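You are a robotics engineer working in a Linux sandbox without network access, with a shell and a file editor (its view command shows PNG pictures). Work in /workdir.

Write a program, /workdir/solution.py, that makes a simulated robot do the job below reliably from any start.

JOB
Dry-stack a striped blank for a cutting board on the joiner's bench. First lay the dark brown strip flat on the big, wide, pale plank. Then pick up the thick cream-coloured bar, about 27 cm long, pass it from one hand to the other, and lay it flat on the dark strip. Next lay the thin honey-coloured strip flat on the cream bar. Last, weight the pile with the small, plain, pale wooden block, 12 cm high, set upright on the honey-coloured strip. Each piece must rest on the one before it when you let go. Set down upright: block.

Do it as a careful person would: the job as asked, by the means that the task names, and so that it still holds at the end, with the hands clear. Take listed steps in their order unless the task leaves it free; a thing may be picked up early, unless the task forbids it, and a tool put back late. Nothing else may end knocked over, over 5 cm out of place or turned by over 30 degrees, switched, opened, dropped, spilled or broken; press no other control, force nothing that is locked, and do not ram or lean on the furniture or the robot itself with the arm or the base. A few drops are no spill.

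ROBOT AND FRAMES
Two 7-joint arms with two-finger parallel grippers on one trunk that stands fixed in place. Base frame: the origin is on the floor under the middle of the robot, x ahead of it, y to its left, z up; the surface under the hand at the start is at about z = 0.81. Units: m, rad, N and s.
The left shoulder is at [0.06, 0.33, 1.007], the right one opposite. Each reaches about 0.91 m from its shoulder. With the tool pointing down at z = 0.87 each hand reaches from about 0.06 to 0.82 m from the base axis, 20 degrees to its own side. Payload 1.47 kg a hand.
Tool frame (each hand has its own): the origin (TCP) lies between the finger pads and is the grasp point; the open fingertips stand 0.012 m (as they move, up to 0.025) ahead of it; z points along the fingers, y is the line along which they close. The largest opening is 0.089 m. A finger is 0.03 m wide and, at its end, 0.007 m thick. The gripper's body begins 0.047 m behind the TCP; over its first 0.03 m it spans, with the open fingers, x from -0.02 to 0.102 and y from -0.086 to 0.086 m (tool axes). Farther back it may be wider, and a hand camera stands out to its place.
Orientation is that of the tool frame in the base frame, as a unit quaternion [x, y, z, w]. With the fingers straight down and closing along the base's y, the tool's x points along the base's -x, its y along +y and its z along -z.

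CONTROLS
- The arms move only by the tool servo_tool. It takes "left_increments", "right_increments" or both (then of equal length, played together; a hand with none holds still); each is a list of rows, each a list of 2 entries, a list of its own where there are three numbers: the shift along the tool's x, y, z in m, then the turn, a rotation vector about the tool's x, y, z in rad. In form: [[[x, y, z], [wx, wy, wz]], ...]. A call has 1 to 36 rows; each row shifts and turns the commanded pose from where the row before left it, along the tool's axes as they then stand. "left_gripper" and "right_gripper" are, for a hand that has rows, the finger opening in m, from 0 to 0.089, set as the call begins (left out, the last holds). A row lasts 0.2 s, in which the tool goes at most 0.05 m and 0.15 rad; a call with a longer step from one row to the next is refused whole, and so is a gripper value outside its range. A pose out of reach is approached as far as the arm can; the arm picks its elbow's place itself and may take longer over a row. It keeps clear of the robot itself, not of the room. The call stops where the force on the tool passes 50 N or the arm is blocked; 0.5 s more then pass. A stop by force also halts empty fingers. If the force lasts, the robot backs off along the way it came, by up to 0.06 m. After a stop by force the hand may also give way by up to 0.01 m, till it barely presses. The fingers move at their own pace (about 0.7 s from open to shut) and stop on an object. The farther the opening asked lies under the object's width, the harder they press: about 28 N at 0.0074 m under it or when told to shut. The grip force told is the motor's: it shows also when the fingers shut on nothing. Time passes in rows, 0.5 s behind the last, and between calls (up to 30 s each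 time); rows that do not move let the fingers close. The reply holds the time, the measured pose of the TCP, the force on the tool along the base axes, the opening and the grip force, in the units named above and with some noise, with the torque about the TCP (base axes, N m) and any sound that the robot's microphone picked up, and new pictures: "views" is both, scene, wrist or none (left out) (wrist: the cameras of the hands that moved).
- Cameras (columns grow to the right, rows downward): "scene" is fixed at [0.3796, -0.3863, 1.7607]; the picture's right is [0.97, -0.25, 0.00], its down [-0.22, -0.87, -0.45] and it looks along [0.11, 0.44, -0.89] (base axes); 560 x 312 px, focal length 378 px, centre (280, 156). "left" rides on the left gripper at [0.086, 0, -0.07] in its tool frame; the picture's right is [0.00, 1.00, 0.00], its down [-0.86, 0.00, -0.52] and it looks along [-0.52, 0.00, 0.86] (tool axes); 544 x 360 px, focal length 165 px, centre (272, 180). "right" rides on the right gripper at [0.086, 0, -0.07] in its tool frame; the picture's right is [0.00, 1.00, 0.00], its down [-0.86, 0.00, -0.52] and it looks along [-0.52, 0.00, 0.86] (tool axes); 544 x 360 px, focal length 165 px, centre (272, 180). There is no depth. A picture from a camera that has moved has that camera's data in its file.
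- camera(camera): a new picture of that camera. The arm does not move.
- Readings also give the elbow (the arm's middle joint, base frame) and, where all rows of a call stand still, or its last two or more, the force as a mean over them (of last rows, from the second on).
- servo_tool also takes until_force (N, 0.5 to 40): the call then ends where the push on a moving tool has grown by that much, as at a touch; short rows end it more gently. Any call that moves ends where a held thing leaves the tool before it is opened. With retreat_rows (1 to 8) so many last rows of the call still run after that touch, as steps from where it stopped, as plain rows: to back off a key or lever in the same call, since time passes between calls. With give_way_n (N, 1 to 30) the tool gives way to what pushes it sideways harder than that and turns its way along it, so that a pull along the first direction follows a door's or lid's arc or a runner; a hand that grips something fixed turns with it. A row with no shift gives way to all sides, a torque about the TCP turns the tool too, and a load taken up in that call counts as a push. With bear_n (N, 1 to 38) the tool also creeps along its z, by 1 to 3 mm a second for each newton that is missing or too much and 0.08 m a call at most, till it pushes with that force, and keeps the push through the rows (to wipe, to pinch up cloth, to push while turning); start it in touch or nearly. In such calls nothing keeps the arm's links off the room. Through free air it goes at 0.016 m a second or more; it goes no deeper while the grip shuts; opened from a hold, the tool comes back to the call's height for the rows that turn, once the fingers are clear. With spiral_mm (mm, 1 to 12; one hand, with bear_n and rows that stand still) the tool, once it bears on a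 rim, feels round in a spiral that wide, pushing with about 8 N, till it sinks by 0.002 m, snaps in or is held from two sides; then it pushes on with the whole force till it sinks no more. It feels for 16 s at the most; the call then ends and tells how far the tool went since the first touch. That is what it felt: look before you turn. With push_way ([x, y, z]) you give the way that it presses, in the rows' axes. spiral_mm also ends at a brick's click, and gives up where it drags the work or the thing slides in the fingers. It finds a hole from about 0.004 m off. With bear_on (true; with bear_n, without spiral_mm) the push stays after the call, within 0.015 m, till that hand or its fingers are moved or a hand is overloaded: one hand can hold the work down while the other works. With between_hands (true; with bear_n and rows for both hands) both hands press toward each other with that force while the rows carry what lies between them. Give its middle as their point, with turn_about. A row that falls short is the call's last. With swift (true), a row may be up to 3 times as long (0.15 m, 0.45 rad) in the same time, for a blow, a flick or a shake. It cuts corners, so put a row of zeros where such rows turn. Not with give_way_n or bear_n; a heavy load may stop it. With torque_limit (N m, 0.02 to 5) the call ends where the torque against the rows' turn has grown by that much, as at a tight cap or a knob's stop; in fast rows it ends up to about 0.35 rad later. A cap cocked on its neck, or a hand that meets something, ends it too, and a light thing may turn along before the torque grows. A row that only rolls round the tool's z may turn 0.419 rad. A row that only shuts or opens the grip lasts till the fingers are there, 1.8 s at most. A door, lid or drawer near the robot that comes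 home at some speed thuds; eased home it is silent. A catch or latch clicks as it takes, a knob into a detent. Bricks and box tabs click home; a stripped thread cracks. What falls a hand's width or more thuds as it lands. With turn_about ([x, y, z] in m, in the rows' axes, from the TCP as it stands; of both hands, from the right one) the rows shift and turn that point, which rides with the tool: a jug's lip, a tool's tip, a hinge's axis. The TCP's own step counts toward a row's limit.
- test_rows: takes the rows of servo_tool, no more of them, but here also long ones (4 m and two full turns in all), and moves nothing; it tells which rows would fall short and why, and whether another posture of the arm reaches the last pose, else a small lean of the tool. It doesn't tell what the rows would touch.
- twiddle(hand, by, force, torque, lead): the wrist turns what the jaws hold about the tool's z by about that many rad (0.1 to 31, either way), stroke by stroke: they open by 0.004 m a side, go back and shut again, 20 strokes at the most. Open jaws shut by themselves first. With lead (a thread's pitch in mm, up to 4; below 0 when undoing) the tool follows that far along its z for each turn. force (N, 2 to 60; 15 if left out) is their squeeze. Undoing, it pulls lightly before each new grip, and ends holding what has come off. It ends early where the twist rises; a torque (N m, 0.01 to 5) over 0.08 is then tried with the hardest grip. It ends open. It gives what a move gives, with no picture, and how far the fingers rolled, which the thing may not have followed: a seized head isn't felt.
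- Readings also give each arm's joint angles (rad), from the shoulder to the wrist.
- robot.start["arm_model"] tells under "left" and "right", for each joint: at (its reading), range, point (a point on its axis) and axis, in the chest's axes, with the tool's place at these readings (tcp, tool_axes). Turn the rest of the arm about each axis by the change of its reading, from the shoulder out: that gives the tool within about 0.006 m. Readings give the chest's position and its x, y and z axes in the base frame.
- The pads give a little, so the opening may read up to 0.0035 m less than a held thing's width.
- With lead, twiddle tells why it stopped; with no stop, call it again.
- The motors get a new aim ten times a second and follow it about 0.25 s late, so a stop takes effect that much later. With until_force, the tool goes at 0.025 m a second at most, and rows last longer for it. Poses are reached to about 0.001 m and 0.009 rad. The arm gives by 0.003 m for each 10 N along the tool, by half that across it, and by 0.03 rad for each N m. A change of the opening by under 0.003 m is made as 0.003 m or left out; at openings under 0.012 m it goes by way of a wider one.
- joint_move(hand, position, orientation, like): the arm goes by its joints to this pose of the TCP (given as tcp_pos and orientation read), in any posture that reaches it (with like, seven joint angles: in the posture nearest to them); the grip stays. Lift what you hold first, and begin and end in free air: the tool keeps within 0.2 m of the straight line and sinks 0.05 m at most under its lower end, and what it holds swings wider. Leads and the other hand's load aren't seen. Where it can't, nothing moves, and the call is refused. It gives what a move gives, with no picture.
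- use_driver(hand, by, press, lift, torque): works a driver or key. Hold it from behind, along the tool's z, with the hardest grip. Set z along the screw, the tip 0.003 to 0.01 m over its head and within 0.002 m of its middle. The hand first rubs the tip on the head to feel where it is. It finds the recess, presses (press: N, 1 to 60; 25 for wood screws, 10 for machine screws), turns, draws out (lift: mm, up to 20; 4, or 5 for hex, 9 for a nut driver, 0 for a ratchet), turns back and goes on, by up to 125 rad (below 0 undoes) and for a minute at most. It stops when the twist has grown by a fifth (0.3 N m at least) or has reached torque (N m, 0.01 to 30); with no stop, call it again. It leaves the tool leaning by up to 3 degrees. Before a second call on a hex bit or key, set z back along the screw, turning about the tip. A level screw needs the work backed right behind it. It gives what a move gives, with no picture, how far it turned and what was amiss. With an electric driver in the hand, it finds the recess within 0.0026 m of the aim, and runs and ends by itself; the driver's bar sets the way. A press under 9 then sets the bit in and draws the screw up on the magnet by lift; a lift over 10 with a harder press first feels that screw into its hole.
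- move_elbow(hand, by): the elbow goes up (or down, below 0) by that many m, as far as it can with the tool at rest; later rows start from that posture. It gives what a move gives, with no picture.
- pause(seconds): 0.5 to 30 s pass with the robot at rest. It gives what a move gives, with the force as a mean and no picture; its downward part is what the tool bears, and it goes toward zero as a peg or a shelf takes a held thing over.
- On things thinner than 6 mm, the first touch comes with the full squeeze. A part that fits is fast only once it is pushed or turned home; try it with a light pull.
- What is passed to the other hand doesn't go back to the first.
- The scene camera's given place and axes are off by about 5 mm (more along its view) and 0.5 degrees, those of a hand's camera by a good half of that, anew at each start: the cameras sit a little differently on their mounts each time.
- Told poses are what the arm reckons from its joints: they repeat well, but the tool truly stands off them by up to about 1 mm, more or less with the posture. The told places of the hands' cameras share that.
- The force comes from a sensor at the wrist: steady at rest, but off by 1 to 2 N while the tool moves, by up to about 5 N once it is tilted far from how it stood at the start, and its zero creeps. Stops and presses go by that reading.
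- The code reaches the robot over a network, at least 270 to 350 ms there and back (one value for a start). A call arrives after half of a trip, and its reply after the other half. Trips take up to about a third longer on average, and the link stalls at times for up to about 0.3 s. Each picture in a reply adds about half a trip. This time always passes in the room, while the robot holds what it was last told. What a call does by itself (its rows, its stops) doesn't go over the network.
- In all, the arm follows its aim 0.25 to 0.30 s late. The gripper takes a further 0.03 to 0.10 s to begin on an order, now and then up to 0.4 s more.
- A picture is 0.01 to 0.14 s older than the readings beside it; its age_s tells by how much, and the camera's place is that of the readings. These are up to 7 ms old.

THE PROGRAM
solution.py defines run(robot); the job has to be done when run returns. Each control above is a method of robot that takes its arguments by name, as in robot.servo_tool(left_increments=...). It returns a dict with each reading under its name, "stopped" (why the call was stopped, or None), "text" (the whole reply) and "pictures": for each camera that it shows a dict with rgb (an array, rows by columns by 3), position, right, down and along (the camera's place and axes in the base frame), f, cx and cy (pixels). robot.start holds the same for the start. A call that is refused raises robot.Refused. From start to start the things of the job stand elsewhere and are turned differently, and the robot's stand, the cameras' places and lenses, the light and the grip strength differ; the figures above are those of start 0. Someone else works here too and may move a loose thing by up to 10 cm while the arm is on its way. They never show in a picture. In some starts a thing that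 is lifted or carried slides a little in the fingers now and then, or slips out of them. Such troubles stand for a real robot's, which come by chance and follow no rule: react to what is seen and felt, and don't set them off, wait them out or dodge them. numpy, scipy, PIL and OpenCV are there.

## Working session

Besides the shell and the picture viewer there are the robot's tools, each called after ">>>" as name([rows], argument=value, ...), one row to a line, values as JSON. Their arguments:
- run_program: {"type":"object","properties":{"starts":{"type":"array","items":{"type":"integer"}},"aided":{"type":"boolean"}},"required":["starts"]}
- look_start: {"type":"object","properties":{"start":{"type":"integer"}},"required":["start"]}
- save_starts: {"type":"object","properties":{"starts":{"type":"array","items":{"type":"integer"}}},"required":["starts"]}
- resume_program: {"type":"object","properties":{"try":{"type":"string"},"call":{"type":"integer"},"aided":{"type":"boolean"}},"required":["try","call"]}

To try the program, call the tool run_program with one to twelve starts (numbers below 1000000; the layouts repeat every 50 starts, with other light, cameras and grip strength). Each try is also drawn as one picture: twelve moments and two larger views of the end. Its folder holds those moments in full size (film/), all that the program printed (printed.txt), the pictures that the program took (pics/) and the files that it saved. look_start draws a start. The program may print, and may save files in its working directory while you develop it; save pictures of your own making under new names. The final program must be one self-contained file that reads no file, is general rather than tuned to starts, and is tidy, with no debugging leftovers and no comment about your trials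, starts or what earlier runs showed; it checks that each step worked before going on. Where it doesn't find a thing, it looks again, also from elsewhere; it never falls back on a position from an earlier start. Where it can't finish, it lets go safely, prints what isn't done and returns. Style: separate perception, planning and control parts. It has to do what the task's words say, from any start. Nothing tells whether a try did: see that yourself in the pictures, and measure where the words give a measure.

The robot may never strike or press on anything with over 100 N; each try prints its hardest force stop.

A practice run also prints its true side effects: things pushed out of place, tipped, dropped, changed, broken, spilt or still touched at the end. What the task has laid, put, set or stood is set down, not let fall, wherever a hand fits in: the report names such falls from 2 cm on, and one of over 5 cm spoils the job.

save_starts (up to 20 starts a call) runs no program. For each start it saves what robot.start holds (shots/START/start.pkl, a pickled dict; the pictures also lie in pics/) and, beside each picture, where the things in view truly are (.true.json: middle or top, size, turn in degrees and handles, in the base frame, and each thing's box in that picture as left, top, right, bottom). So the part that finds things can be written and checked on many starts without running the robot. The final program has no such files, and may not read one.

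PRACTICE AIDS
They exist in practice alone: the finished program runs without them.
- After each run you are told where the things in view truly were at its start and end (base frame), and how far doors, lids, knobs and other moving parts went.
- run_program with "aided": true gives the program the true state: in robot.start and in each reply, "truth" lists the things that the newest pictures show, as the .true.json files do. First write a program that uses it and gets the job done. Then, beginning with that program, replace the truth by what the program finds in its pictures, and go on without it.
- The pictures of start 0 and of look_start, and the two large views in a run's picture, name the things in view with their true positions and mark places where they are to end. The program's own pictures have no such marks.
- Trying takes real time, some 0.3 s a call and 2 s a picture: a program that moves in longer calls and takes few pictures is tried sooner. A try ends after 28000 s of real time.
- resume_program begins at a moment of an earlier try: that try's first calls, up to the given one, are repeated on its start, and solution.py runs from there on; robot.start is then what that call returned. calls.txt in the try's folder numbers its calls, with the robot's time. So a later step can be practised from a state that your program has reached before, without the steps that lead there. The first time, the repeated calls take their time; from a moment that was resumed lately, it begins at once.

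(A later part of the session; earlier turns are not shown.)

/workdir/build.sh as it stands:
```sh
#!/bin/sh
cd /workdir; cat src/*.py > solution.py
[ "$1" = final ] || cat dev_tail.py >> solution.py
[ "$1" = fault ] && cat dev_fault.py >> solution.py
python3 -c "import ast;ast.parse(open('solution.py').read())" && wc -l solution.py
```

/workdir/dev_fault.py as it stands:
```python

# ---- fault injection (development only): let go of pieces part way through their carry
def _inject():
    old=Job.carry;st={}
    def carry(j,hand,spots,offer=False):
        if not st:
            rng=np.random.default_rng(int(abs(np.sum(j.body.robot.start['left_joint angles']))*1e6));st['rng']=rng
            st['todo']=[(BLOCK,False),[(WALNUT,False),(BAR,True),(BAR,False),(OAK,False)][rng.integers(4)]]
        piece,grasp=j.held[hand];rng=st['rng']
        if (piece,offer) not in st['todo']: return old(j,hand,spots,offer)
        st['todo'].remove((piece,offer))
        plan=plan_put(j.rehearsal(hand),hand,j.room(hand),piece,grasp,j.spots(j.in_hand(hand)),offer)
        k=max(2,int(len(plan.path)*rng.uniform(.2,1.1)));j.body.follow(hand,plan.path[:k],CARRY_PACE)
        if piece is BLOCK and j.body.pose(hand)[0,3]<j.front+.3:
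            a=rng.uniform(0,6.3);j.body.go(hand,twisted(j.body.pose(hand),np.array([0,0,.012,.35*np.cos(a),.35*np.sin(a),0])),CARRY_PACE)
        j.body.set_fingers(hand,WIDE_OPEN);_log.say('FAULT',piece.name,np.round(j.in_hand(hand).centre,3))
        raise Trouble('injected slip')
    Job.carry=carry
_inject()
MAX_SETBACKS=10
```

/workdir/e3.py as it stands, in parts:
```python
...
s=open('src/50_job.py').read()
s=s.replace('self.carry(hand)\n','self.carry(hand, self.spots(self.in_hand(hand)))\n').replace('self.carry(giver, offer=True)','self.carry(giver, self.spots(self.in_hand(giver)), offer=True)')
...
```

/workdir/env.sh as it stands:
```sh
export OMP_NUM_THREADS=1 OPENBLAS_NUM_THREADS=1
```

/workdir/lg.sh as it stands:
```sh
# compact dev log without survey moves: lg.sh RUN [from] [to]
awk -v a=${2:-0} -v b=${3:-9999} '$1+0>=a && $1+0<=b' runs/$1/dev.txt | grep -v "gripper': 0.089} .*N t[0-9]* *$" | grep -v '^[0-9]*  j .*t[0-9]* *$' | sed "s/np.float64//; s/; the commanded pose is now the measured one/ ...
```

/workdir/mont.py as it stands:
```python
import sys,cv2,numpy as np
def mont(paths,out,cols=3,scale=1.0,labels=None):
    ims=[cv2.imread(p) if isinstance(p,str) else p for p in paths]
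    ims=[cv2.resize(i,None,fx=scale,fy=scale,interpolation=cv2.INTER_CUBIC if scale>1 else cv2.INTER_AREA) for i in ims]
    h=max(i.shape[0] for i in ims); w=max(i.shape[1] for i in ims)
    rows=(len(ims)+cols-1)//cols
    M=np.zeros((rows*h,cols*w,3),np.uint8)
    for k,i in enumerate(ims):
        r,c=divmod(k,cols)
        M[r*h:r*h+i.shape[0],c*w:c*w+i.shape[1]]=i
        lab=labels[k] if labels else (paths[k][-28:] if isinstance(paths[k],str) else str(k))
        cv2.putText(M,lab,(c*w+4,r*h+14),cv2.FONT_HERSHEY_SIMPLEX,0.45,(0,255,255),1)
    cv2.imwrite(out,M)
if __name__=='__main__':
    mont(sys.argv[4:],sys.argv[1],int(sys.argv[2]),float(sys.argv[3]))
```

```bash
cd /workdir; sh lg.sh 015_start16 60 128 | cut -c1-170; echo; sh lg.sh 015_start24 36 112 | cut -c1-170
```

```text
60 . r 15 {'until_force': 5.0} [ 0.434 -0.26 0.838] F [-0.3 0.1 0.3] op 0.0888 0N t162 
61 . r 1 {g: 0.045} [ 0.434 -0.26 0.838] F [-0.5 0.6 0. ] op 0.0600 27N t163 
62 . r 7 [ 0.434 -0.259 0.864] F [-0.2 0.1 -2.6] op 0.0600 28N t166 
63 check_grip right err(0.9 0.0 -0.4 | -0.1) tilt 0.4/0 e0.34 t0.59 s0.73 =0.30 [0.0s]
63 plan_put 0.5 [0.2s]
64 . r 19 [0.467 0.131 0.901] F [-0.2 0.1 -2.3] op 0.0600 28N t171 
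66 check_grip right err(-1.1 0.6 0.0 | -0.2) tilt 2.5/2 e0.53 t0.75 s0.78 =0.53 [0.1s]
66 plan_pick cream bar left 1.1 w60+29 off+20 lean26 camU [1.9s]
67 . l 28 [0.488 0.238 1.003] F [ 0.4 0.2 -0.2] op 0.0888 0N t181 
69 check_grip right err(-1.3 0.9 2.3 | 0.0) tilt 1.5/2 e0.27 t0.70 s0.80 =0.27 [0.0s]
71 . l 8 [0.481 0.209 0.948] F [0. 0.6 0.2] op 0.0888 0N t186 
73 check_grip right err(-1.1 1.2 5.2 | 0.1) tilt 1.2/2 e0.33 t0.64 s0.78 =0.31 [0.1s]
74 . l 3 [0.482 0.206 0.947] F [ 0.3 0.3 -0.3] op 0.0888 0N t189 
75 . l 15 {'until_force': 5.0} [0.477 0.187 0.902] F [0.4 0.4 0. ] op 0.0888 0N t193 
76 . l 1 {g: 0.045} [0.478 0.187 0.903] F [2.5 0.5 0. ] op 0.0604 28N t194 
78 . r 13 [0.458 0.083 1.01 ] F [-0.2 0.2 -0.2] op 0.0884 0N t199 
80 plan_put 0.2 [0.2s]
81 . l 3 [0.479 0.187 0.902] F [ 0.3 0.4 -0.1] op 0.0604 28N t213 
83 check_grip left err(-1.3 0.8 5.2 | 1.4) tilt 0.2/2 e0.35 t0.81 s0.62 =0.35 [0.1s]
83 nudge dark strip moved 1.0 err(1.3 -1.7 0.0 | 0.2) e0.81 t0.54 s0.24 =0.50 [0.0s]
84 . l 9 [0.403 0.201 0.892] F [ 0.5 0.5 -0.2] op 0.0600 28N t217 
85 check_grip left err(-3.6 1.3 7.9 | 1.2) tilt 0.4/2 e0.48 t0.83 s0.62 =0.48 [0.0s]
86 . l 3 [0.404 0.201 0.887] F [ 0. 0.4 -0.1] op 0.0600 28N t219 
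87 . l 27 {'until_force': 5.0} [0.405 0.201 0.879] F [0. 0.3 0.5] op 0.0600 28N t223 stopped in row 13 (left hand): TOUCH; the commanded pose now lies on the row's line, 
89 . l 13 [0.415 0.249 0.988] F [ 0.4 0.5 -0.6] op 0.0884 0N t228 
94 relocate plank 3v moved 1.9 err(1.7 0.2 0.0 | 0.3) e0.57 t0.89 s0.99 =0.57 [0.3s]
94 relocate cream bar 3v moved 4.3 err(-6.1 -0.3 0.0 | 1.0) e0.21 t0.98 s1.00 =0.21 [0.7s]
94 ## Setback: the cream bar is not seen to rest as it should.
126 relocate plank 12v moved 1.0 err(1.6 -0.7 0.0 | 0.3) e0.64 t0.90 s0.91 =0.64 [1.4s]
126 relocate block 12v moved 0.1 err(-0.0 -1.2 0.0 | 0.8) e0.44 t0.92 s1.00 =0.44 [1.0s]
126 relocate honey strip 12v moved 0.1 err(-0.5 -1.1 0.0 | 0.3) e0.52 t0.94 s1.00 =0.52 [1.1s]
126 relocate cream bar 12v moved 8.1 err(2.0 -0.7 0.0 | 0.5) e0.57 t0.96 s1.00 =0.57 [3.1s]
126 plan_pick honey strip right 2.6 w50+34 off-50 lean24 camT [3.1s]
126 plan_pick honey strip left 2.6 None [1.9s]
127 . r 17 [ 0.651 -0.095 0.948] F [-0.3 -0.5 -0.3] op 0.0884 0N t313 
128 relocate honey strip 1v moved 0.5 err(-0.7 -1.4 0.0 | 0.1) e0.62 t0.88 s1.00 =0.62 [0.1s]

36 . r 1 {g: 0.035} [ 0.43 -0.127 0.836] F [ 0.3 -0.2 0.4] op 0.0500 20N t101 
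37 . r 7 [ 0.43 -0.127 0.862] F [0.2 0.1 0.3] op 0.0353 0N t103 stopped in row 7 (right hand): the held thing left the tool 
37 ## Setback: the right hand was stopped: stopped in row 7 (right hand): the held thing left the tool.
69 relocate plank 12v moved 0.1 err(0.8 -0.5 0.0 | 0.3) e0.68 t0.94 s1.00 =0.68 [1.5s]
69 relocate block 12v moved 0.1 err(0.1 -0.7 0.0 | 0.9) e0.45 t0.96 s1.00 =0.45 [1.1s]
69 relocate honey strip 12v moved 0.1 err(-0.0 -0.8 0.0 | 0.4) e0.52 t0.92 s1.00 =0.52 [1.3s]
69 relocate cream bar 12v moved 0.2 err(0.1 -0.4 0.0 | 0.4) e0.61 t0.93 s1.00 =0.61 [1.2s]
69 relocate dark strip 12v moved 1.7 err(-0.4 -0.5 0.0 | -0.6) e0.55 t0.84 s1.00 =0.55 [1.3s]
69 plan_pick dark strip right 1.1 w50+34 off+0 lean12 camU [4.9s]
69 plan_pick dark strip left 1.1 None [2.6s]
70 . r 19 [ 0.454 -0.128 0.956] F [ 0.3 -0.2 0. ] op 0.0886 0N t182 
71 relocate dark strip 1v moved 1.1 err(-1.3 -0.7 0.0 | -0.4) e0.49 t0.50 s0.86 =0.39 [0.1s]
72 . r 1 {g: 0.084} [ 0.454 -0.128 0.956] F [ 0.2 -0.3 -0.1] op 0.0836 0N t184 
73 . r 8 [ 0.438 -0.129 0.89 ] F [-0.1 -0.3 0.1] op 0.0836 0N t187 
74 nudge dark strip moved 0.1 err(-1.3 -0.6 0.0 | -0.5) e0.52 t0.42 s0.81 =0.37 [0.0s]
75 . r 3 [ 0.439 -0.128 0.888] F [ 0.1 -0.1 0. ] op 0.0836 0N t189 
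76 TRUTH dark strip [0.429, -0.128, 0.817] 0.0 -> [0.484, -0.156, 0.817] -2.0 0
76 . r 15 {'until_force': 5.0} [ 0.429 -0.128 0.841] F [ 0.3 -0.5 1.5] op 0.0840 1N t193 stopped in row 15 (right hand): TOUCH; the commanded pose now lies on the row's l
77 . r 12 [ 0.454 -0.128 0.956] F [ 0.1 -0.2 0.2] op 0.0836 0N t196 
77 ## Setback: the right hand touched something on its way to the dark strip.
109 relocate plank 12v moved 0.1 err(0.8 -0.4 0.0 | 0.3) e0.68 t0.93 s1.00 =0.68 [1.1s]
109 relocate block 12v moved 0.0 err(0.1 -0.7 0.0 | 1.0) e0.45 t0.97 s1.00 =0.45 [0.7s]
109 relocate honey strip 12v moved 0.2 err(-0.2 -0.8 0.0 | 0.3) e0.52 t0.92 s1.00 =0.52 [1.0s]
109 relocate cream bar 12v moved 0.1 err(0.2 -0.4 0.0 | 0.4) e0.62 t0.96 s1.00 =0.62 [1.0s]
109 relocate dark strip 12v moved 62.3 err(0.4 -0.4 0.0 | -0.2) e0.53 t0.84 s1.00 =0.53 [2.3s]
109 plan_pick dark strip right 1.2 w50+34 off+0 lean12 camT [3.0s]
109 plan_pick dark strip left 1.2 None [2.2s]
110 . r 19 [ 0.46 -0.155 0.956] F [ 0.3 -0.1 0.3] op 0.0886 0N t273 
111 relocate dark strip 1v moved 1.2 err(-0.8 -0.1 0.0 | -0.2) e0.50 t0.60 s1.00 =0.45 [0.1s]
112 . r 1 {g: 0.084} [ 0.46 -0.155 0.956] F [ 0.4 -0.1 0.3] op 0.0836 0N t275 
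```

View /workdir/runs/015_start18/film.png

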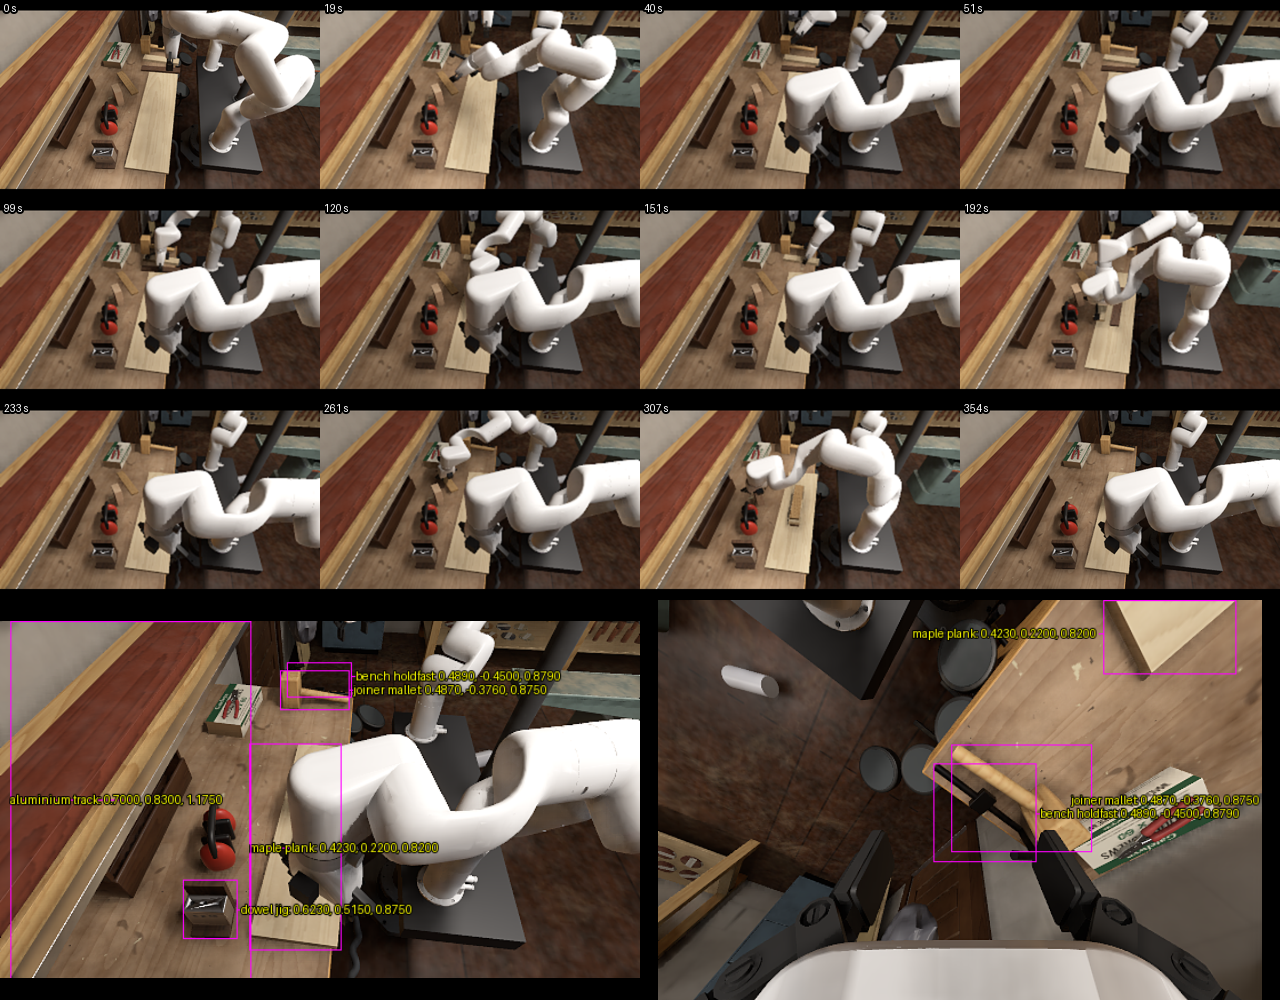

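```bash
cd /workdir && . ./env.sh && cat > ends.py <<'E'
"""Montage of the last pictures that the runs took."""
import sys,glob,cv2
from mont import mont
T=[];N=[]
for run in sys.argv[1:]:
    f=sorted(glob.glob(f'runs/{run}/pics/*.png'),key=lambda s:int(s.split('/')[-1].split('_')[0]))
    for p in f[-3:-1]: T.append(cv2.imread(p));N.append(run[4:]+' '+p.split('/')[-1][:-4])
mont(T,'v/a.png',4,0.9,labels=N)
E
ls runs/015_start18/pics | tail -4; python3 ends.py 015_start6 015_start18 015_start27 015_start31; for r in runs/015*; do echo $r $(grep "relocate block 3v" $r/dev.txt | tail -1); done
```

```text
177_left.json
177_left.png
178_right.json
178_right.png
runs/015_start16 223 relocate block 3v moved 1.5 err(-1.0 -1.2 0.0 | -0.6) tilt 0.0/0 e0.44 t0.91 s1.00 =0.44 [0.1s]
runs/015_start18 148 relocate block 3v moved 1.3 err(0.9 -0.2 0.0 | 0.4) tilt 0.0/0 e0.55 t0.93 s1.00 =0.55 [0.1s]
runs/015_start19 154 relocate block 3v moved 1.6 err(0.1 0.7 0.0 | 0.2) tilt 0.0/0 e0.46 t0.88 s1.00 =0.46 [0.2s]
runs/015_start20 154 relocate block 3v moved 0.2 err(0.4 -0.4 0.0 | -0.8) tilt 0.0/0 e0.59 t0.88 s1.00 =0.59 [0.2s]
runs/015_start21 147 relocate block 3v moved 1.5 err(0.0 -0.1 0.0 | 0.5) tilt 0.0/0 e0.56 t0.91 s1.00 =0.56 [0.2s]
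runs/015_start23 148 relocate block 3v moved 1.3 err(-0.5 -0.6 0.0 | 0.6) tilt 0.0/0 e0.53 t0.64 s1.00 =0.50 [0.2s]
runs/015_start24 223 relocate block 3v moved 0.6 err(1.7 -0.4 0.0 | 0.2) tilt 0.0/0 e0.51 t0.92 s1.00 =0.51 [0.1s]
runs/015_start27 141 relocate block 3v moved 1.3 err(0.0 -0.1 0.0 | -0.1) tilt 0.0/0 e0.52 t0.93 s1.00 =0.52 [0.1s]
runs/015_start28 145 relocate block 3v moved 0.7 err(0.2 -0.9 0.0 | 0.5) tilt 0.0/0 e0.56 t0.92 s1.00 =0.56 [0.3s]
runs/015_start29 180 relocate block 3v moved 0.8 err(-0.8 0.9 0.0 | 0.9) tilt 0.0/0 e0.56 t0.89 s1.00 =0.56 [0.2s]
runs/015_start31 148 relocate block 3v moved 5.1 err(1.0 0.7 0.0 | 1.0) tilt 0.0/0 e0.49 t0.95 s1.00 =0.49 [0.2s]
runs/015_start6 187 relocate block 3v moved 1.2 err(-1.2 1.8 0.0 | -0.2) tilt 0.0/0 e0.57 t0.92 s1.00 =0.57 [0.2s]
```

View /workdir/v/a.png

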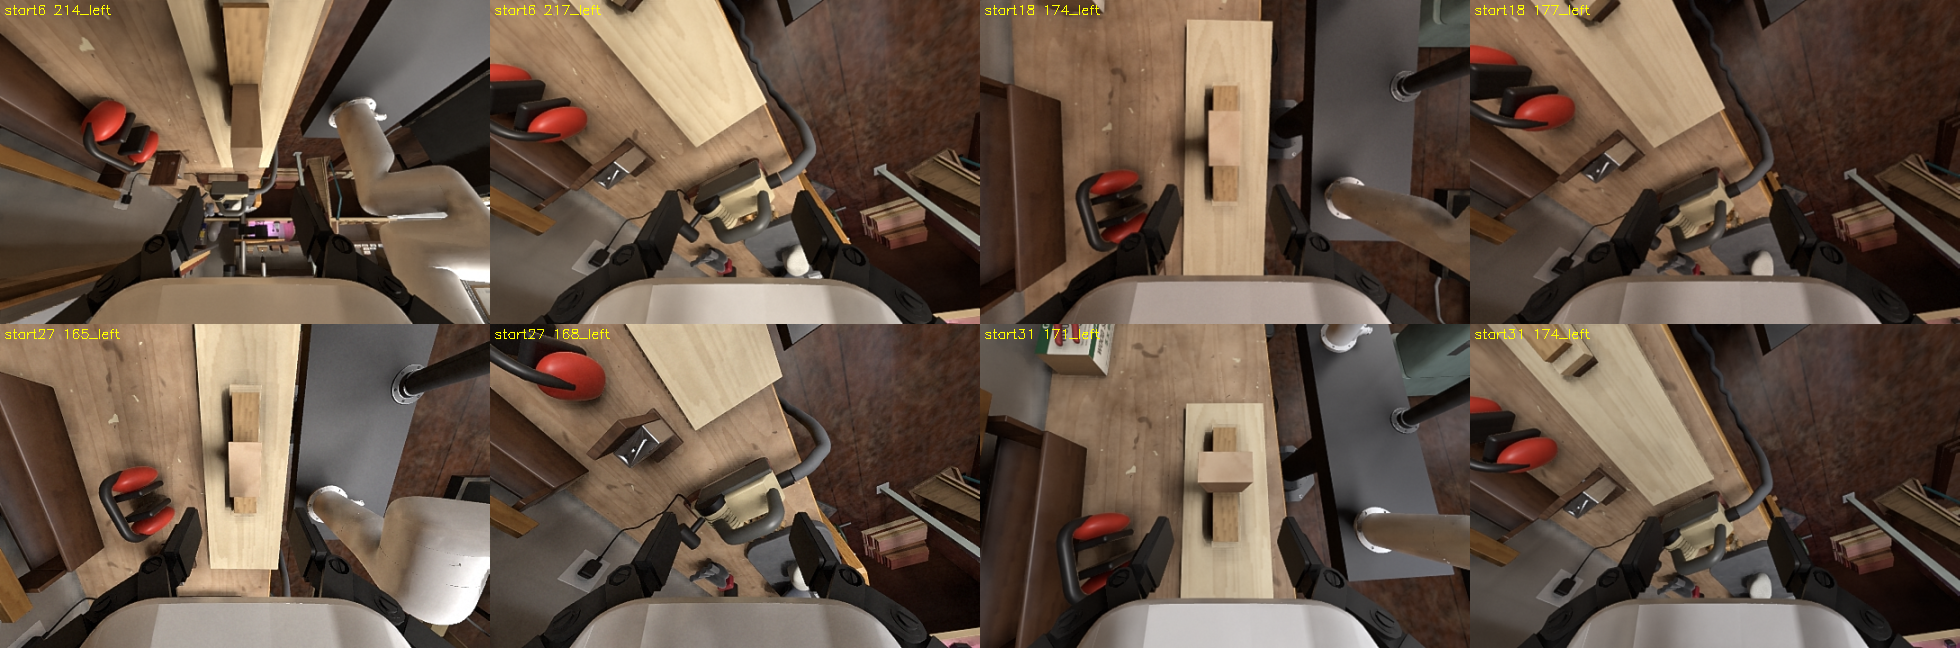

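```bash
cd /workdir && ./build.sh fault
```

```text
1817 solution.py
```

>>> run_program(starts=[17,32,33,34,35,36,37,39,103,109], aided=true)

```text
start 17: the program ran to its end; ended at 1110 s after 435 calls; force stops 0; side effects: beech block was dropped, not set down; picture: runs/016_start17/film.png
truly, at the start (base frame, m): walnut strip middle [0.43, -0.139, 0.817], turned 0.0 degrees; maple plank middle [0.387, 0.306, 0.82], turned 84.0 degrees; maple offcut middle [0.43, -0.239, 0.821], turned 0.0 degrees; oak strip middle [0.64, -0.089, 0.817], turned -90.0 degrees; beech block middle [0.59, 0.123, 0.87], turned -131.0 degrees; ear muffs middle [0.65, 0.341, 0.878], turned -75.0 degrees; joiner mallet middle [0.474, -0.355, 0.875], turned -90.0 degrees; long pine plank middle [0.77, 0.25, 1.202], turned -90.0 degrees; bench holdfast middle [0.476, -0.429, 0.879], turned -90.0 degrees; dowel jig middle [0.61, 0.536, 0.875], turned -85.0 degrees; long padauk plank middle [0.73, 0.45, 1.235], turned -90.0 degrees
truly, at the end (base frame, m): walnut strip middle [0.371, 0.188, 0.837], turned -96.0 degrees; maple plank middle [0.387, 0.306, 0.82], turned 84.0 degrees; maple offcut middle [0.37, 0.187, 0.855], turned 84.0 degrees; oak strip middle [0.369, 0.188, 0.873], turned -97.0 degrees; beech block middle [0.408, 0.165, 0.893], turned 173.0 degrees; joiner mallet middle [0.474, -0.355, 0.875], turned -90.0 degrees; belt sander middle [0.477, 0.718, 0.912], turned -90.0 degrees; bench holdfast middle [0.476, -0.429, 0.879], turned -90.0 degrees; dowel jig middle [0.61, 0.536, 0.875], turned -85.0 degrees; aluminium track middle [0.65, 0.83, 1.175], turned -90.0 degrees; long padauk plank middle [0.73, 0.45, 1.235], turned -90.0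 degrees; ear muffs middle [0.65, 0.341, 0.878], turned -75.0 degrees
The dark strip is laid.
Setback: injected slip.
The cream bar is laid.
The honey strip is laid.
Setback: injected slip.
Setback: the block was not found.
Setback: the block was not found.
Setback: the block was not found.
Setback: the block was not found.
Setback: the block was not found.
Setback: the block was not found.
Setback: the block was not found.
Setback: the block was not found.
Not done: block

start 32: the program ran to its end; ended at 888 s after 395 calls; force stops 0; side effects: none; picture: runs/016_start32/film.png
truly, at the start (base frame, m): walnut strip middle [0.4, -0.11, 0.817], turned 0.0 degrees; maple plank middle [0.38, 0.27, 0.82], turned -91.0 degrees; maple offcut middle [0.4, -0.21, 0.821], turned 0.0 degrees; oak strip middle [0.59, -0.108, 0.817], turned 90.0 degrees; beech block middle [0.685, 0.05, 0.87], turned 156.0 degrees; joiner mallet middle [0.445, -0.326, 0.875], turned -90.0 degrees; bench holdfast middle [0.446, -0.4, 0.879], turned -90.0 degrees; ear muffs middle [0.62, 0.37, 0.878], turned -75.0 degrees
truly, at the end (base frame, m): walnut strip middle [0.379, 0.204, 0.837], turned -91.0 degrees; maple plank middle [0.38, 0.27, 0.82], turned -91.0 degrees; maple offcut middle [0.38, 0.205, 0.855], turned -91.0 degrees; oak strip middle [0.381, 0.204, 0.873], turned 90.0 degrees; beech block middle [0.382, 0.204, 0.94], turned 0.0 degrees; bench holdfast middle [0.446, -0.4, 0.879], turned -90.0 degrees; joiner mallet middle [0.445, -0.326, 0.875], turned -90.0 degrees; dowel jig middle [0.58, 0.565, 0.875], turned -85.0 degrees; belt sander middle [0.477, 0.768, 0.912], turned -90.0 degrees; long padauk plank middle [0.73, 0.5, 1.235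], turned -90.0 degrees; ear muffs middle [0.62, 0.37, 0.878], turned -75.0 degrees; belt sander front roller middle [0.59, 0.812, 0.838], turned to 0.0 degrees (shut 0.0, open 360.0); aluminium track middle [0.65, 0.88, 1.175], turned -90.0 degrees; wood shaving middle [0.452, 0.914, 0.848], turned -171.0 degrees
truly, parts that move: belt sander front roller turns from 0 (shut) to 360 (open) degrees: 0 at the start, 0 to 0 on the way, 0 at the end
The dark strip is laid.
Setback: the right hand fell short of its goal.
Setback: injected slip.
Setback: the left hand was stopped: stopped in row 6 (left hand): the held thing left the tool; the commanded pose is now the measured one.
The cream bar is laid.
The honey strip is laid.
Setback: injected slip.
The block is laid.

start 33: the program ran to its end; ended at 778 s after 332 calls; force stops 0; side effects: none; picture: runs/016_start33/film.png
truly, at the start (base frame, m): walnut strip middle [0.439, -0.21, 0.817], turned 0.0 degrees; maple plank middle [0.444, 0.265, 0.82], turned 88.0 degrees; maple offcut middle [0.439, -0.31, 0.821], turned 0.0 degrees; oak strip middle [0.65, -0.208, 0.817], turned -87.0 degrees; beech block middle [0.673, 0.095, 0.87], turned -36.0 degrees; joiner mallet middle [0.483, -0.426, 0.875], turned -90.0 degrees; bench holdfast middle [0.485, -0.5, 0.879], turned -90.0 degrees; long pine plank middle [0.72, 0.2, 1.202], turned -90.0 degrees; ear muffs middle [0.659, 0.27, 0.878], turned -75.0 degrees; pliers middle [0.772, -0.302, 0.878], turned -82.0 degrees
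truly, at the end (base frame, m): walnut strip middle [0.439, 0.181, 0.837], turned 87.0 degrees; maple plank middle [0.444, 0.265, 0.82], turned 88.0 degrees; maple offcut middle [0.438, 0.183, 0.855], turned 88.0 degrees; oak strip middle [0.438, 0.185, 0.873], turned -92.0 degrees; beech block middle [0.44, 0.185, 0.94], turned -2.0 degrees; belt sander middle [0.427, 0.668, 0.912], turned -90.0 degrees; joiner mallet middle [0.483, -0.426, 0.875], turned -90.0 degrees; bench holdfast middle [0.485, -0.5, 0.879], turned -90.0 degrees; aluminium track middle [0.6, 0.78, 1.175], turned -90.0 degrees; dowel jig middle [0.619, 0.465, 0.875], turned -85.0 degrees; long padauk plank middle [0.68, 0.4, 1.235], turned -90.0 degrees; wood shaving middle [0.367, 0.88, 0.818], turned 155.0 degrees
Setback: the right hand missed the dark strip.
The dark strip is laid.
Setback: injected slip.
The cream bar is laid.
The honey strip is laid.
Setback: injected slip.
The block is laid.

start 34: the program ran to its end; ended at 682 s after 316 calls; force stops 0; side effects: none; picture: runs/016_start34/film.png
truly, at the start (base frame, m): walnut strip middle [0.43, -0.093, 0.817], turned 0.0 degrees; maple plank middle [0.41, 0.287, 0.82], turned -91.0 degrees; maple offcut middle [0.548, -0.215, 0.821], turned 0.0 degrees; oak strip middle [0.64, -0.043, 0.817], turned -90.0 degrees; beech block middle [0.689, 0.164, 0.87], turned 99.0 degrees; joiner mallet middle [0.475, -0.309, 0.875], turned -90.0 degrees; bench holdfast middle [0.476, -0.383, 0.879], turned -90.0 degrees; long pine plank middle [0.77, 0.25, 1.202], turned -90.0 degrees
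truly, at the end (base frame, m): walnut strip middle [0.407, 0.181, 0.837], turned -91.0 degrees; maple plank middle [0.41, 0.287, 0.82], turned -91.0 degrees; maple offcut middle [0.408, 0.18, 0.855], turned 89.0 degrees; oak strip middle [0.409, 0.178, 0.873], turned -91.0 degrees; beech block middle [0.409, 0.18, 0.94], turned 179.0 degrees; bench holdfast middle [0.476, -0.383, 0.879], turned -90.0 degrees; belt sander middle [0.477, 0.718, 0.912], turned -90.0 degrees; joiner mallet middle [0.475, -0.309, 0.875], turned -90.0 degrees; dowel jig middle [0.61, 0.582, 0.875], turned -85.0 degrees; aluminium track middle [0.65, 0.83, 1.175], turned -90.0 degrees; long padauk plank middle [0.73, 0.45, 1.235], turned -90.0 degrees; wood shaving middle [0.485, 0.859, 0.848], turned -70.0 degrees; ear muffs middle [0.65, 0.387, 0.878], turned -75.0 degrees; wood shaving middle [0.507, 0.874, 0.839], turned -126.0 degrees
The dark strip is laid.
Setback: injected slip.
The cream bar is laid.
Setback: the right hand was stopped: stopped in row 4 (right hand): the held thing left the tool; the commanded pose is now the measured one.
Setback: the left hand was stopped: stopped in row 8 (left hand): the held thing left the tool; the commanded pose is now the measured one.
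The honey strip is laid.
Setback: injected slip.
The block is laid.

start 35: the program ran to its end; ended at 1026 s after 409 calls; force stops 0; side effects: none; picture: runs/016_start35/film.png
truly, at the start (base frame, m): walnut strip middle [0.48, -0.143, 0.817], turned 0.0 degrees; maple plank middle [0.46, 0.237, 0.82], turned -91.0 degrees; maple offcut middle [0.48, -0.243, 0.821], turned 0.0 degrees; oak strip middle [0.69, -0.093, 0.817], turned -90.0 degrees; beech block middle [0.763, 0.12, 0.87], turned 170.0 degrees; ear muffs middle [0.7, 0.337, 0.878], turned -75.0 degrees; joiner mallet middle [0.525, -0.359, 0.875], turned -90.0 degrees; long pine plank middle [0.82, 0.2, 1.202], turned -90.0 degrees; bench holdfast middle [0.526, -0.433, 0.879], turned -90.0 degrees
truly, at the end (base frame, m): walnut strip middle [0.458, 0.181, 0.837], turned -91.0 degrees; maple plank middle [0.46, 0.237, 0.82], turned -91.0 degrees; maple offcut middle [0.458, 0.179, 0.855], turned 90.0 degrees; oak strip middle [0.458, 0.18, 0.873], turned -91.0 degrees; beech block middle [0.459, 0.176, 0.94], turned 180.0 degrees; belt sander middle [0.527, 0.668, 0.912], turned -90.0 degrees; bench holdfast middle [0.526, -0.433, 0.879], turned -90.0 degrees; joiner mallet middle [0.525, -0.359, 0.875], turned -90.0 degrees; wood shaving middle [0.484, 0.79, 0.839], turned 12.0 degrees; wood shaving middle [0.502, 0.814, 0.848], turned -171.0 degrees; dowel jig middle [0.66, 0.532, 0.875], turned -85.0 degrees; wood shaving middle [0.465, 0.807, 0.819], turned -117.0 degrees; wood shaving middle [0.481, 0.825, 0.828], turned 141.0 degrees; wood shaving middle [0.522, 0.839, 0.85], turned 66.0 degrees; aluminium track middle [0.7, 0.78, 1.175], turned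 -90.0 degrees; wood shaving middle [0.466, 0.843, 0.819], turned -2.0 degrees
Setback: injected slip.
The dark strip is laid.
Setback: the cream bar is no longer under the hand.
The cream bar is laid.
The honey strip is laid.
Setback: injected slip.
Setback: the block was not found.
Setback: the block was not found.
Setback: the block was not found.
The block is laid.

start 36: the program ran to its end; ended at 1016 s after 453 calls; force stops 0; side effects: none; picture: runs/016_start36/film.png
truly, at the start (base frame, m): walnut strip middle [0.466, -0.16, 0.817], turned 0.0 degrees; maple plank middle [0.416, 0.297, 0.82], turned -86.0 degrees; maple offcut middle [0.466, -0.26, 0.821], turned 0.0 degrees; oak strip middle [0.663, -0.185, 0.817], turned -82.0 degrees; beech block middle [0.7, 0.075, 0.87], turned -142.0 degrees; ear muffs middle [0.686, 0.32, 0.878], turned -75.0 degrees; long pine plank middle [0.77, 0.25, 1.202], turned -90.0 degrees; joiner mallet middle [0.51, -0.376, 0.875], turned -90.0 degrees; bench holdfast middle [0.512, -0.45, 0.879], turned -90.0 degrees
truly, at the end (base frame, m): walnut strip middle [0.424, 0.182, 0.837], turned -86.0 degrees; maple plank middle [0.416, 0.297, 0.82], turned -86.0 degrees; maple offcut middle [0.424, 0.182, 0.855], turned 94.0 degrees; oak strip middle [0.424, 0.184, 0.873], turned -86.0 degrees; belt sander middle [0.477, 0.718, 0.912], turned -90.0 degrees; joiner mallet middle [0.51, -0.376, 0.875], turned -90.0 degrees; bench holdfast middle [0.512, -0.45, 0.879], turned -90.0 degrees; dowel jig middle [0.646, 0.515, 0.875], turned -85.0 degrees; aluminium track middle [0.65, 0.83, 1.175], turned -90.0 degrees; belt sander front roller middle [0.59, 0.761, 0.838], turned to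 0.0 degrees (shut 0.0, open 360.0); long padauk plank middle [0.73, 0.45, 1.235], turned -90.0 degrees; wood shaving middle [0.485, 0.859, 0.848], turned -70.0 degrees
truly, parts that move: belt sander front roller turns from 0 (shut) to 360 (open) degrees: 0 at the start, 0 to 0 on the way, 0 at the end
Setback: the right hand was stopped: stopped in row 7 (right hand): the held thing left the tool; the commanded pose is now the measured one.
Setback: injected slip.
The dark strip is laid.
Setback: the cream bar is no longer under the hand.
Setback: the right hand was stopped: stopped in row 7 (right hand): the held thing left the tool; the commanded pose is now the measured one.
The cream bar is laid.
Setback: the left hand was stopped: stopped in row 7 (left hand): the held thing left the tool; the commanded pose is now the measured one.
The honey strip is laid.
Setback: injected slip.
Setback: the left hand was stopped: stopped in row 9 (left hand): the held thing left the tool; the commanded pose is now the measured one.
The block is laid.

start 37: the program ran to its end; ended at 909 s after 406 calls; force stops 0; side effects: none; picture: runs/016_start37/film.png
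truly, at the start (base frame, m): walnut strip middle [0.479, -0.11, 0.817], turned 0.0 degrees; maple plank middle [0.434, 0.286, 0.82], turned 90.0 degrees; maple offcut middle [0.396, -0.229, 0.821], turned -6.0 degrees; oak strip middle [0.689, -0.06, 0.817], turned -90.0 degrees; beech block middle [0.627, 0.17, 0.87], turned -18.0 degrees; joiner mallet middle [0.523, -0.326, 0.875], turned -90.0 degrees; bench holdfast middle [0.525, -0.4, 0.879], turned -90.0 degrees; ear muffs middle [0.699, 0.37, 0.878], turned -75.0 degrees; long pine plank middle [0.77, 0.3, 1.202], turned -90.0 degrees; pliers middle [0.812, -0.202, 0.878], turned -82.0 degrees
truly, at the end (base frame, m): walnut strip middle [0.434, 0.18, 0.837], turned -90.0 degrees; maple plank middle [0.434, 0.286, 0.82], turned 90.0 degrees; maple offcut middle [0.435, 0.18, 0.855], turned 91.0 degrees; oak strip middle [0.436, 0.18, 0.873], turned -90.0 degrees; bench holdfast middle [0.525, -0.4, 0.879], turned -90.0 degrees; belt sander middle [0.477, 0.768, 0.912], turned -90.0 degrees; joiner mallet middle [0.523, -0.326, 0.875], turned -90.0 degrees; dowel jig middle [0.659, 0.565, 0.875], turned -85.0 degrees; long padauk plank middle [0.73, 0.5, 1.235], turned -90.0 degrees; aluminium track middle [0.65, 0.88, 1.175], turned -90.0 degrees; wood shaving middle [0.452, 0.914, 0.848], turned -171.0 degrees
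Setback: injected slip.
Setback: the right hand was stopped: stopped in row 9 (right hand): the held thing left the tool; the commanded pose is now the measured one.
The dark strip is laid.
Setback: the right hand was stopped: stopped in row 8 (right hand): the held thing left the tool; the commanded pose is now the measured one.
Setback: the right hand was stopped: stopped in row 10 (right hand): the held thing left the tool; the commanded pose is now the measured one.
The cream bar is laid.
The honey strip is laid.
Setback: injected slip.
Setback: the left hand was stopped: stopped in row 5 (left hand): the held thing left the tool; the commanded pose is now the measured one.
The block is laid.

start 39: the program ran to its end; ended at 502 s after 241 calls; force stops 0; side effects: none; picture: runs/016_start39/film.png
truly, at the start (base frame, m): walnut strip middle [0.43, -0.104, 0.817], turned 0.0 degrees; maple plank middle [0.423, 0.275, 0.82], turned 90.0 degrees; maple offcut middle [0.43, -0.204, 0.821], turned 0.0 degrees; oak strip middle [0.64, -0.054, 0.817], turned -90.0 degrees; beech block middle [0.731, 0.086, 0.87], turned -163.0 degrees; joiner mallet middle [0.474, -0.32, 0.875], turned -90.0 degrees; bench holdfast middle [0.476, -0.394, 0.879], turned -90.0 degrees; long pine plank middle [0.77, 0.25, 1.202], turned -90.0 degrees
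truly, at the end (base frame, m): walnut strip middle [0.419, 0.179, 0.837], turned -91.0 degrees; maple plank middle [0.423, 0.275, 0.82], turned 90.0 degrees; maple offcut middle [0.42, 0.179, 0.855], turned 90.0 degrees; oak strip middle [0.421, 0.179, 0.873], turned -90.0 degrees; beech block middle [0.424, 0.179, 0.94], turned 179.0 degrees; bench holdfast middle [0.476, -0.394, 0.879], turned -90.0 degrees; belt sander middle [0.477, 0.718, 0.912], turned -90.0 degrees; joiner mallet middle [0.474, -0.32, 0.875], turned -90.0 degrees; dowel jig middle [0.61, 0.571, 0.875], turned -85.0 degrees; aluminium track middle [0.65, 0.83, 1.175], turned -90.0 degrees; long padauk plank middle [0.73, 0.45, 1.235], turned -90.0 degrees; wood shaving middle [0.485, 0.859, 0.848], turned -70.0 degrees; ear muffs middle [0.65, 0.376, 0.878], turned -75.0 degrees; wood shaving middle [0.416, 0.892, 0.819], turned -2.0 degrees
The dark strip is laid.
The cream bar is laid.
Setback: injected slip.
The honey strip is laid.
Setback: the left hand was stopped: stopped in row 7 (left hand): the held thing left the tool; the commanded pose is now the measured one.
The block is laid.

start 103: the program ran to its end; ended at 1362 s after 518 calls; force stops 0; side effects: none; picture: runs/016_start103/film.png
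truly, at the start (base frame, m): walnut strip middle [0.43, -0.11, 0.817], turned 0.0 degrees; maple plank middle [0.41, 0.27, 0.82], turned -91.0 degrees; maple offcut middle [0.44, -0.183, 0.821], turned -177.0 degrees; oak strip middle [0.694, -0.031, 0.817], turned 0.0 degrees; beech block middle [0.681, 0.102, 0.87], turned -133.0 degrees; joiner mallet middle [0.475, -0.326, 0.875], turned -90.0 degrees; ear muffs middle [0.65, 0.37, 0.878], turned -75.0 degrees; bench holdfast middle [0.476, -0.4, 0.879], turned -90.0 degrees; long pine plank middle [0.77, 0.25, 1.202], turned -90.0 degrees; long padauk plank middle [0.73, 0.45, 1.235], turned -90.0 degrees
truly, at the end (base frame, m): walnut strip middle [0.413, 0.181, 0.837], turned -91.0 degrees; maple plank middle [0.41, 0.27, 0.82], turned -91.0 degrees; maple offcut middle [0.418, 0.176, 0.855], turned 87.0 degrees; oak strip middle [0.419, 0.18, 0.873], turned 88.0 degrees; beech block middle [0.681, 0.102, 0.87], turned -133.0 degrees; bench holdfast middle [0.476, -0.4, 0.879], turned -90.0 degrees; joiner mallet middle [0.475, -0.326, 0.875], turned -90.0 degrees; belt sander middle [0.485, 0.745, 0.912], turned -99.0 degrees; belt sander switch middle [0.437, 0.806, 0.894], turned to -0.0 degrees (shut 0.0, open 50.0); dowel jig middle [0.61, 0.565, 0.875], turned -85.0 degrees; belt sander rear roller middle [0.406, 0.802, 0.838], turned to -0.0 degrees (shut 0.0, open 360.0); wood shaving middle [0.416, 0.821, 0.82], turned 171.0 degrees; wood shaving middle [0.434, 0.84, 0.839], turned 12.0 degrees; wood shaving middle [0.452, 0.822, 0.82], turned 127.0 degrees; wood shaving middle [0.469, 0.839, 0.839], turned 18.0 degrees; aluminium track middle [0.65, 0.83, 1.175], turned -90.0 degrees
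truly, parts that move: belt sander switch turns from 0 (shut) to 50 (open) degrees: -0 at the start, -0 to -0 on the way, -0 at the end; belt sander rear roller turns from 0 (shut) to 360 (open) degrees: -0 at the start, -0 to -0 on the way, -0 at the end
Setback: the right hand touched something on its way to the dark strip.
The dark strip is laid.
Setback: the right hand was stopped: stopped in row 8 (right hand): the held thing left the tool; the commanded pose is now the measured one.
Setback: the right hand was stopped: stopped in row 7 (right hand): the held thing left the tool; the commanded pose is now the measured one.
Setback: injected slip.
Setback: the left hand was stopped: stopped in row 6 (left hand): the held thing left the tool; the commanded pose is now the measured one.
The cream bar is laid.
The honey strip is laid.
Setback: the block is not where it was.
Setback: the block is not where it was.
Setback: the block is no longer under the hand.
Setback: the block is no longer under the hand.
Setback: the block is not where it was.
Not done: block

start 109: the program ran to its end; ended at 534 s after 232 calls; force stops 0; side effects: none; picture: runs/016_start109/film.png
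truly, at the start (base frame, m): walnut strip middle [0.476, -0.16, 0.817], turned 0.0 degrees; maple plank middle [0.411, 0.227, 0.82], turned -96.0 degrees; maple offcut middle [0.566, -0.237, 0.821], turned -177.0 degrees; oak strip middle [0.708, -0.066, 0.817], turned 5.0 degrees; beech block middle [0.671, 0.09, 0.87], turned 61.0 degrees; joiner mallet middle [0.52, -0.376, 0.875], turned -90.0 degrees; long pine plank middle [0.77, 0.25, 1.202], turned -90.0 degrees; bench holdfast middle [0.522, -0.45, 0.879], turned -90.0 degrees
truly, at the end (base frame, m): walnut strip middle [0.404, 0.182, 0.837], turned 84.0 degrees; maple plank middle [0.411, 0.227, 0.82], turned -96.0 degrees; maple offcut middle [0.404, 0.182, 0.855], turned 84.0 degrees; oak strip middle [0.403, 0.181, 0.873], turned 84.0 degrees; beech block middle [0.402, 0.18, 0.94], turned 173.0 degrees; belt sander middle [0.477, 0.718, 0.912], turned -90.0 degrees; joiner mallet middle [0.52, -0.376, 0.875], turned -90.0 degrees; bench holdfast middle [0.522, -0.45, 0.879], turned -90.0 degrees; dowel jig middle [0.656, 0.515, 0.875], turned -85.0 degrees; aluminium track middle [0.65, 0.83, 1.175], turned -90.0 degrees; long padauk plank middle [0.73, 0.45, 1.235], turned -90.0 degrees; wood shaving middle [0.485, 0.859, 0.848], turned -70.0 degrees; wood shaving middle [0.507, 0.874, 0.839], turned -126.0 degrees; wood shaving middle [0.416, 0.892, 0.819], turned -2.0 degrees
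The dark strip is laid.
Setback: injected slip.
The cream bar is laid.
The honey strip is laid.
Setback: injected slip.
The block is laid.
```

```bash
cd /workdir; grep -n "find_pieces" runs/016_start103/dev.txt | tr ';' '\n' | cut -c1-150; grep "block\|##" runs/016_start103/dev.txt | cut -c1-150
```

```text
17:28 find_pieces err(2.3 -1.7 0.0 | -0.0) tilt 0.0/0 e0.63 t0.96 s1.00 =0.63
 err(1.4 -0.9 0.0 | 0.0) tilt 0.0/0 e0.46 t0.82 s1.00 =0.46
 err(2.1 -0.2 0.0 | -0.2) tilt 0.0/0 e0.51 t0.94 s1.00 =0.51
 err(0.7 -0.9 0.0 | -0.3) tilt 0.0/0 e0.44 t0.91 s1.00 =0.44
 err(-74.1 462.6 0.0 | 46.5) tilt 0.0/0 e0.33 t0.77 s0.50 =0.33 [20.0s]
36 ## Setback: the right hand touched something on its way to the dark strip.
68 relocate block 12v moved 3.4 err(-73.3 459.4 0.0 | 44.1) tilt 0.0/0 e0.31 t0.45 s1.00 =0.24 [1.3s]
68 find_fallen block err(-93.8 454.7 22.8 | -44.9) tilt 4.4/0 e0.29 t0.82 s0.70 =0.29 [19.8s]
68 find_fallen block err(2.7 1.0 0.0 | -1.3) tilt 0.0/0 e0.33 t0.90 s1.00 =0.33 [34.0s]
92 ## The dark strip is laid.
104 ## Setback: the right hand was stopped: stopped in row 8 (right hand): the held thing left the tool; the commanded pose is now the measured one.
137 relocate block 12v moved 4.8 err(-74.4 463.8 0.0 | 48.1) tilt 0.0/0 e0.33 t0.78 s0.47 =0.31 [1.3s]
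137 find_fallen block err(-200.5 538.4 -40.0 | -47.6) tilt 90.0/0 e0.30 t0.64 s1.00 =0.29 [21.0s]
137 find_fallen block err(-83.3 474.6 0.0 | -53.4) tilt 0.0/0 e0.30 t0.87 s0.57 =0.30 [36.1s]
146 ## Setback: the right hand was stopped: stopped in row 7 (right hand): the held thing left the tool; the commanded pose is now the measured one.
178 relocate block 12v moved 1.9 err(-74.4 462.2 0.0 | 45.9) tilt 0.0/0 e0.33 t0.78 s0.43 =0.31 [1.3s]
178 find_fallen block err(-88.5 449.9 0.0 | -51.4) tilt 0.0/0 e0.33 t0.60 s0.70 =0.30 [24.2s]
178 find_fallen block err(-86.3 464.1 0.0 | -53.9) tilt 0.0/0 e0.33 t0.77 s0.57 =0.33 [47.3s]
207 ## Setback: injected slip.
239 relocate block 12v moved 3.7 err(-76.1 459.1 0.0 | 47.6) tilt 0.0/0 e0.32 t0.42 s1.00 =0.23 [1.2s]
239 find_fallen block err(-93.9 454.7 21.4 | -45.1) tilt 4.2/0 e0.29 t0.84 s0.70 =0.29 [20.6s]
239 find_fallen block err(2.5 1.0 0.0 | -1.1) tilt 0.0/0 e0.33 t0.92 s1.00 =0.33 [35.7s]
275 relocate block 12v moved 3.8 err(-78.7 456.9 0.0 | 50.6) tilt 0.0/0 e0.30 t0.56 s0.53 =0.26 [1.2s]
275 find_fallen block err(-200.9 538.4 -40.0 | -48.0) tilt 90.0/0 e0.31 t0.67 s1.00 =0.30 [19.8s]
275 find_fallen block err(0.1 -0.3 0.0 | 4.2) tilt 0.0/0 e0.30 t0.94 s1.00 =0.30 [34.8s]
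286 ## Setback: the left hand was stopped: stopped in row 6 (left hand): the held thing left the tool; the commanded pose is now the measured one.
318 relocate block 12v moved 1.8 err(-79.2 458.5 0.0 | 52.5) tilt 0.0/0 e0.33 t0.68 s0.47 =0.31 [1.4s]
318 find_fallen block err(-88.8 451.2 0.0 | -51.5) tilt 0.0/0 e0.33 t0.63 s0.70 =0.31 [30.3s]
318 find_fallen block err(2.6 1.6 0.0 | 0.6) tilt 0.0/0 e0.31 t0.93 s1.00 =0.31 [44.0s]
342 ## The cream bar is laid.
366 ## The honey strip is laid.
366 plan_pick block left 1.1 w40+34 off-2 lean15 camT [1.1s]
366 plan_pick block right 1.1 None [0.1s]
368 relocate block 1v moved 3.7 err(-81.2 461.1 0.0 | 48.5) tilt 0.0/0 e0.26 t0.02 s1.00 =0.08 [0.3s]
368 ## Setback: the block is not where it was.
400 relocate block 12v moved 1.1 err(-78.5 459.0 0.0 | 51.6) tilt 0.0/0 e0.34 t0.39 s1.00 =0.23 [1.4s]
400 find_fallen block err(-76.6 437.0 27.3 | 40.4) tilt 2.0/0 e0.29 t0.79 s1.00 =0.29 [40.0s]
400 find_fallen block err(2.7 1.1 0.0 | -1.1) tilt 0.0/0 e0.33 t0.92 s1.00 =0.33 [56.3s]
400 plan_pick block left 1.4 w40+34 off-2 lean15 camU [0.9s]
400 plan_pick block right 1.4 None [0.1s]
403 relocate block 1v moved 5.3 err(-76.7 457.5 0.0 | 44.4) tilt 0.0/0 e0.36 t0.15 s1.00 =0.16 [0.2s]
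403 ## Setback: the block is not where it was.
436 relocate block 12v moved 2.4 err(-78.9 456.7 0.0 | 50.1) tilt 0.0/0 e0.30 t0.58 s0.57 =0.26 [1.5s]
436 find_fallen block err(-347.4 566.4 -23.4 | 41.8) tilt 87.5/0 e0.34 t0.85 s0.93 =0.34 [35.3s]
436 plan_pick block left 10.0 None [0.4s]
436 plan_pick block right 10.0 None [0.2s]
436 plan_pick block left 6.8 w70+8 off+0 lean15 camU [6.3s]
436 plan_pick block right 6.8 None [0.2s]
438 relocate block 1v moved 3.5 err(-344.8 564.7 -23.4 | 43.9) tilt 87.5/0 e0.31 t0.82 s1.00 =0.31 [0.2s]
441 nudge block moved 1.4 err(-343.5 565.2 -23.4 | 44.3) tilt 87.5/0 e0.17 t0.51 s1.00 =0.13 [0.0s]
442 ## Setback: the block is no longer under the hand.
474 relocate block 12v moved 3.1 err(-347.7 565.3 -23.4 | 42.4) tilt 87.5/0 e0.32 t0.81 s1.00 =0.32 [2.3s]
474 find_fallen block err(-357.6 534.7 -27.5 | 43.3) tilt 78.0/0 e0.27 t0.86 s1.00 =0.27 [53.3s]
474 find_fallen block err(-0.1 -0.3 0.0 | 4.4) tilt 0.0/0 e0.30 t0.94 s1.00 =0.30 [98.4s]
474 plan_pick block left 10.0 None [0.7s]
474 plan_pick block right 10.0 None [0.4s]
474 plan_pick block left 7.7 w70+8 off+0 lean27 camU [12.8s]
474 plan_pick block right 7.7 None [0.3s]
476 relocate block 1v moved 2.6 err(-346.2 567.2 -23.4 | 41.3) tilt 87.5/0 e0.20 t0.81 s1.00 =0.20 [0.4s]
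479 nudge block moved 1.2 err(-345.2 567.8 -23.4 | 41.2) tilt 87.5/0 e0.23 t0.42 s1.00 =0.17 [0.0s]
480 ## Setback: the block is no longer under the hand.
512 relocate block 12v moved 16.9 err(-349.2 583.7 -22.5 | 43.4) tilt 87.5/0 e0.29 t0.82 s1.00 =0.29 [1.7s]
512 find_fallen block err(-350.6 605.1 -40.0 | 43.2) tilt 90.0/0 e0.31 t0.84 s1.00 =0.31 [39.9s]
512 find_fallen block err(2.5 1.7 0.0 | 0.5) tilt 0.0/0 e0.31 t0.93 s1.00 =0.31 [77.8s]
512 plan_pick block left 6.4 w70+13 off+0 lean31 camU [7.9s]
512 plan_pick block right 6.4 None [0.2s]
512 plan_pick block left 8.5 w70+13 off+0 lean21 camU [4.7s]
512 plan_pick block right 8.5 None [0.2s]
514 relocate block 1v moved 85.2 err(-347.9 727.0 -25.4 | 33.7) tilt 90.0/0 e0.42 t0.81 s0.61 =0.42 [0.4s]
514 ## Setback: the block is not where it was.
518 ## Not done: block
```

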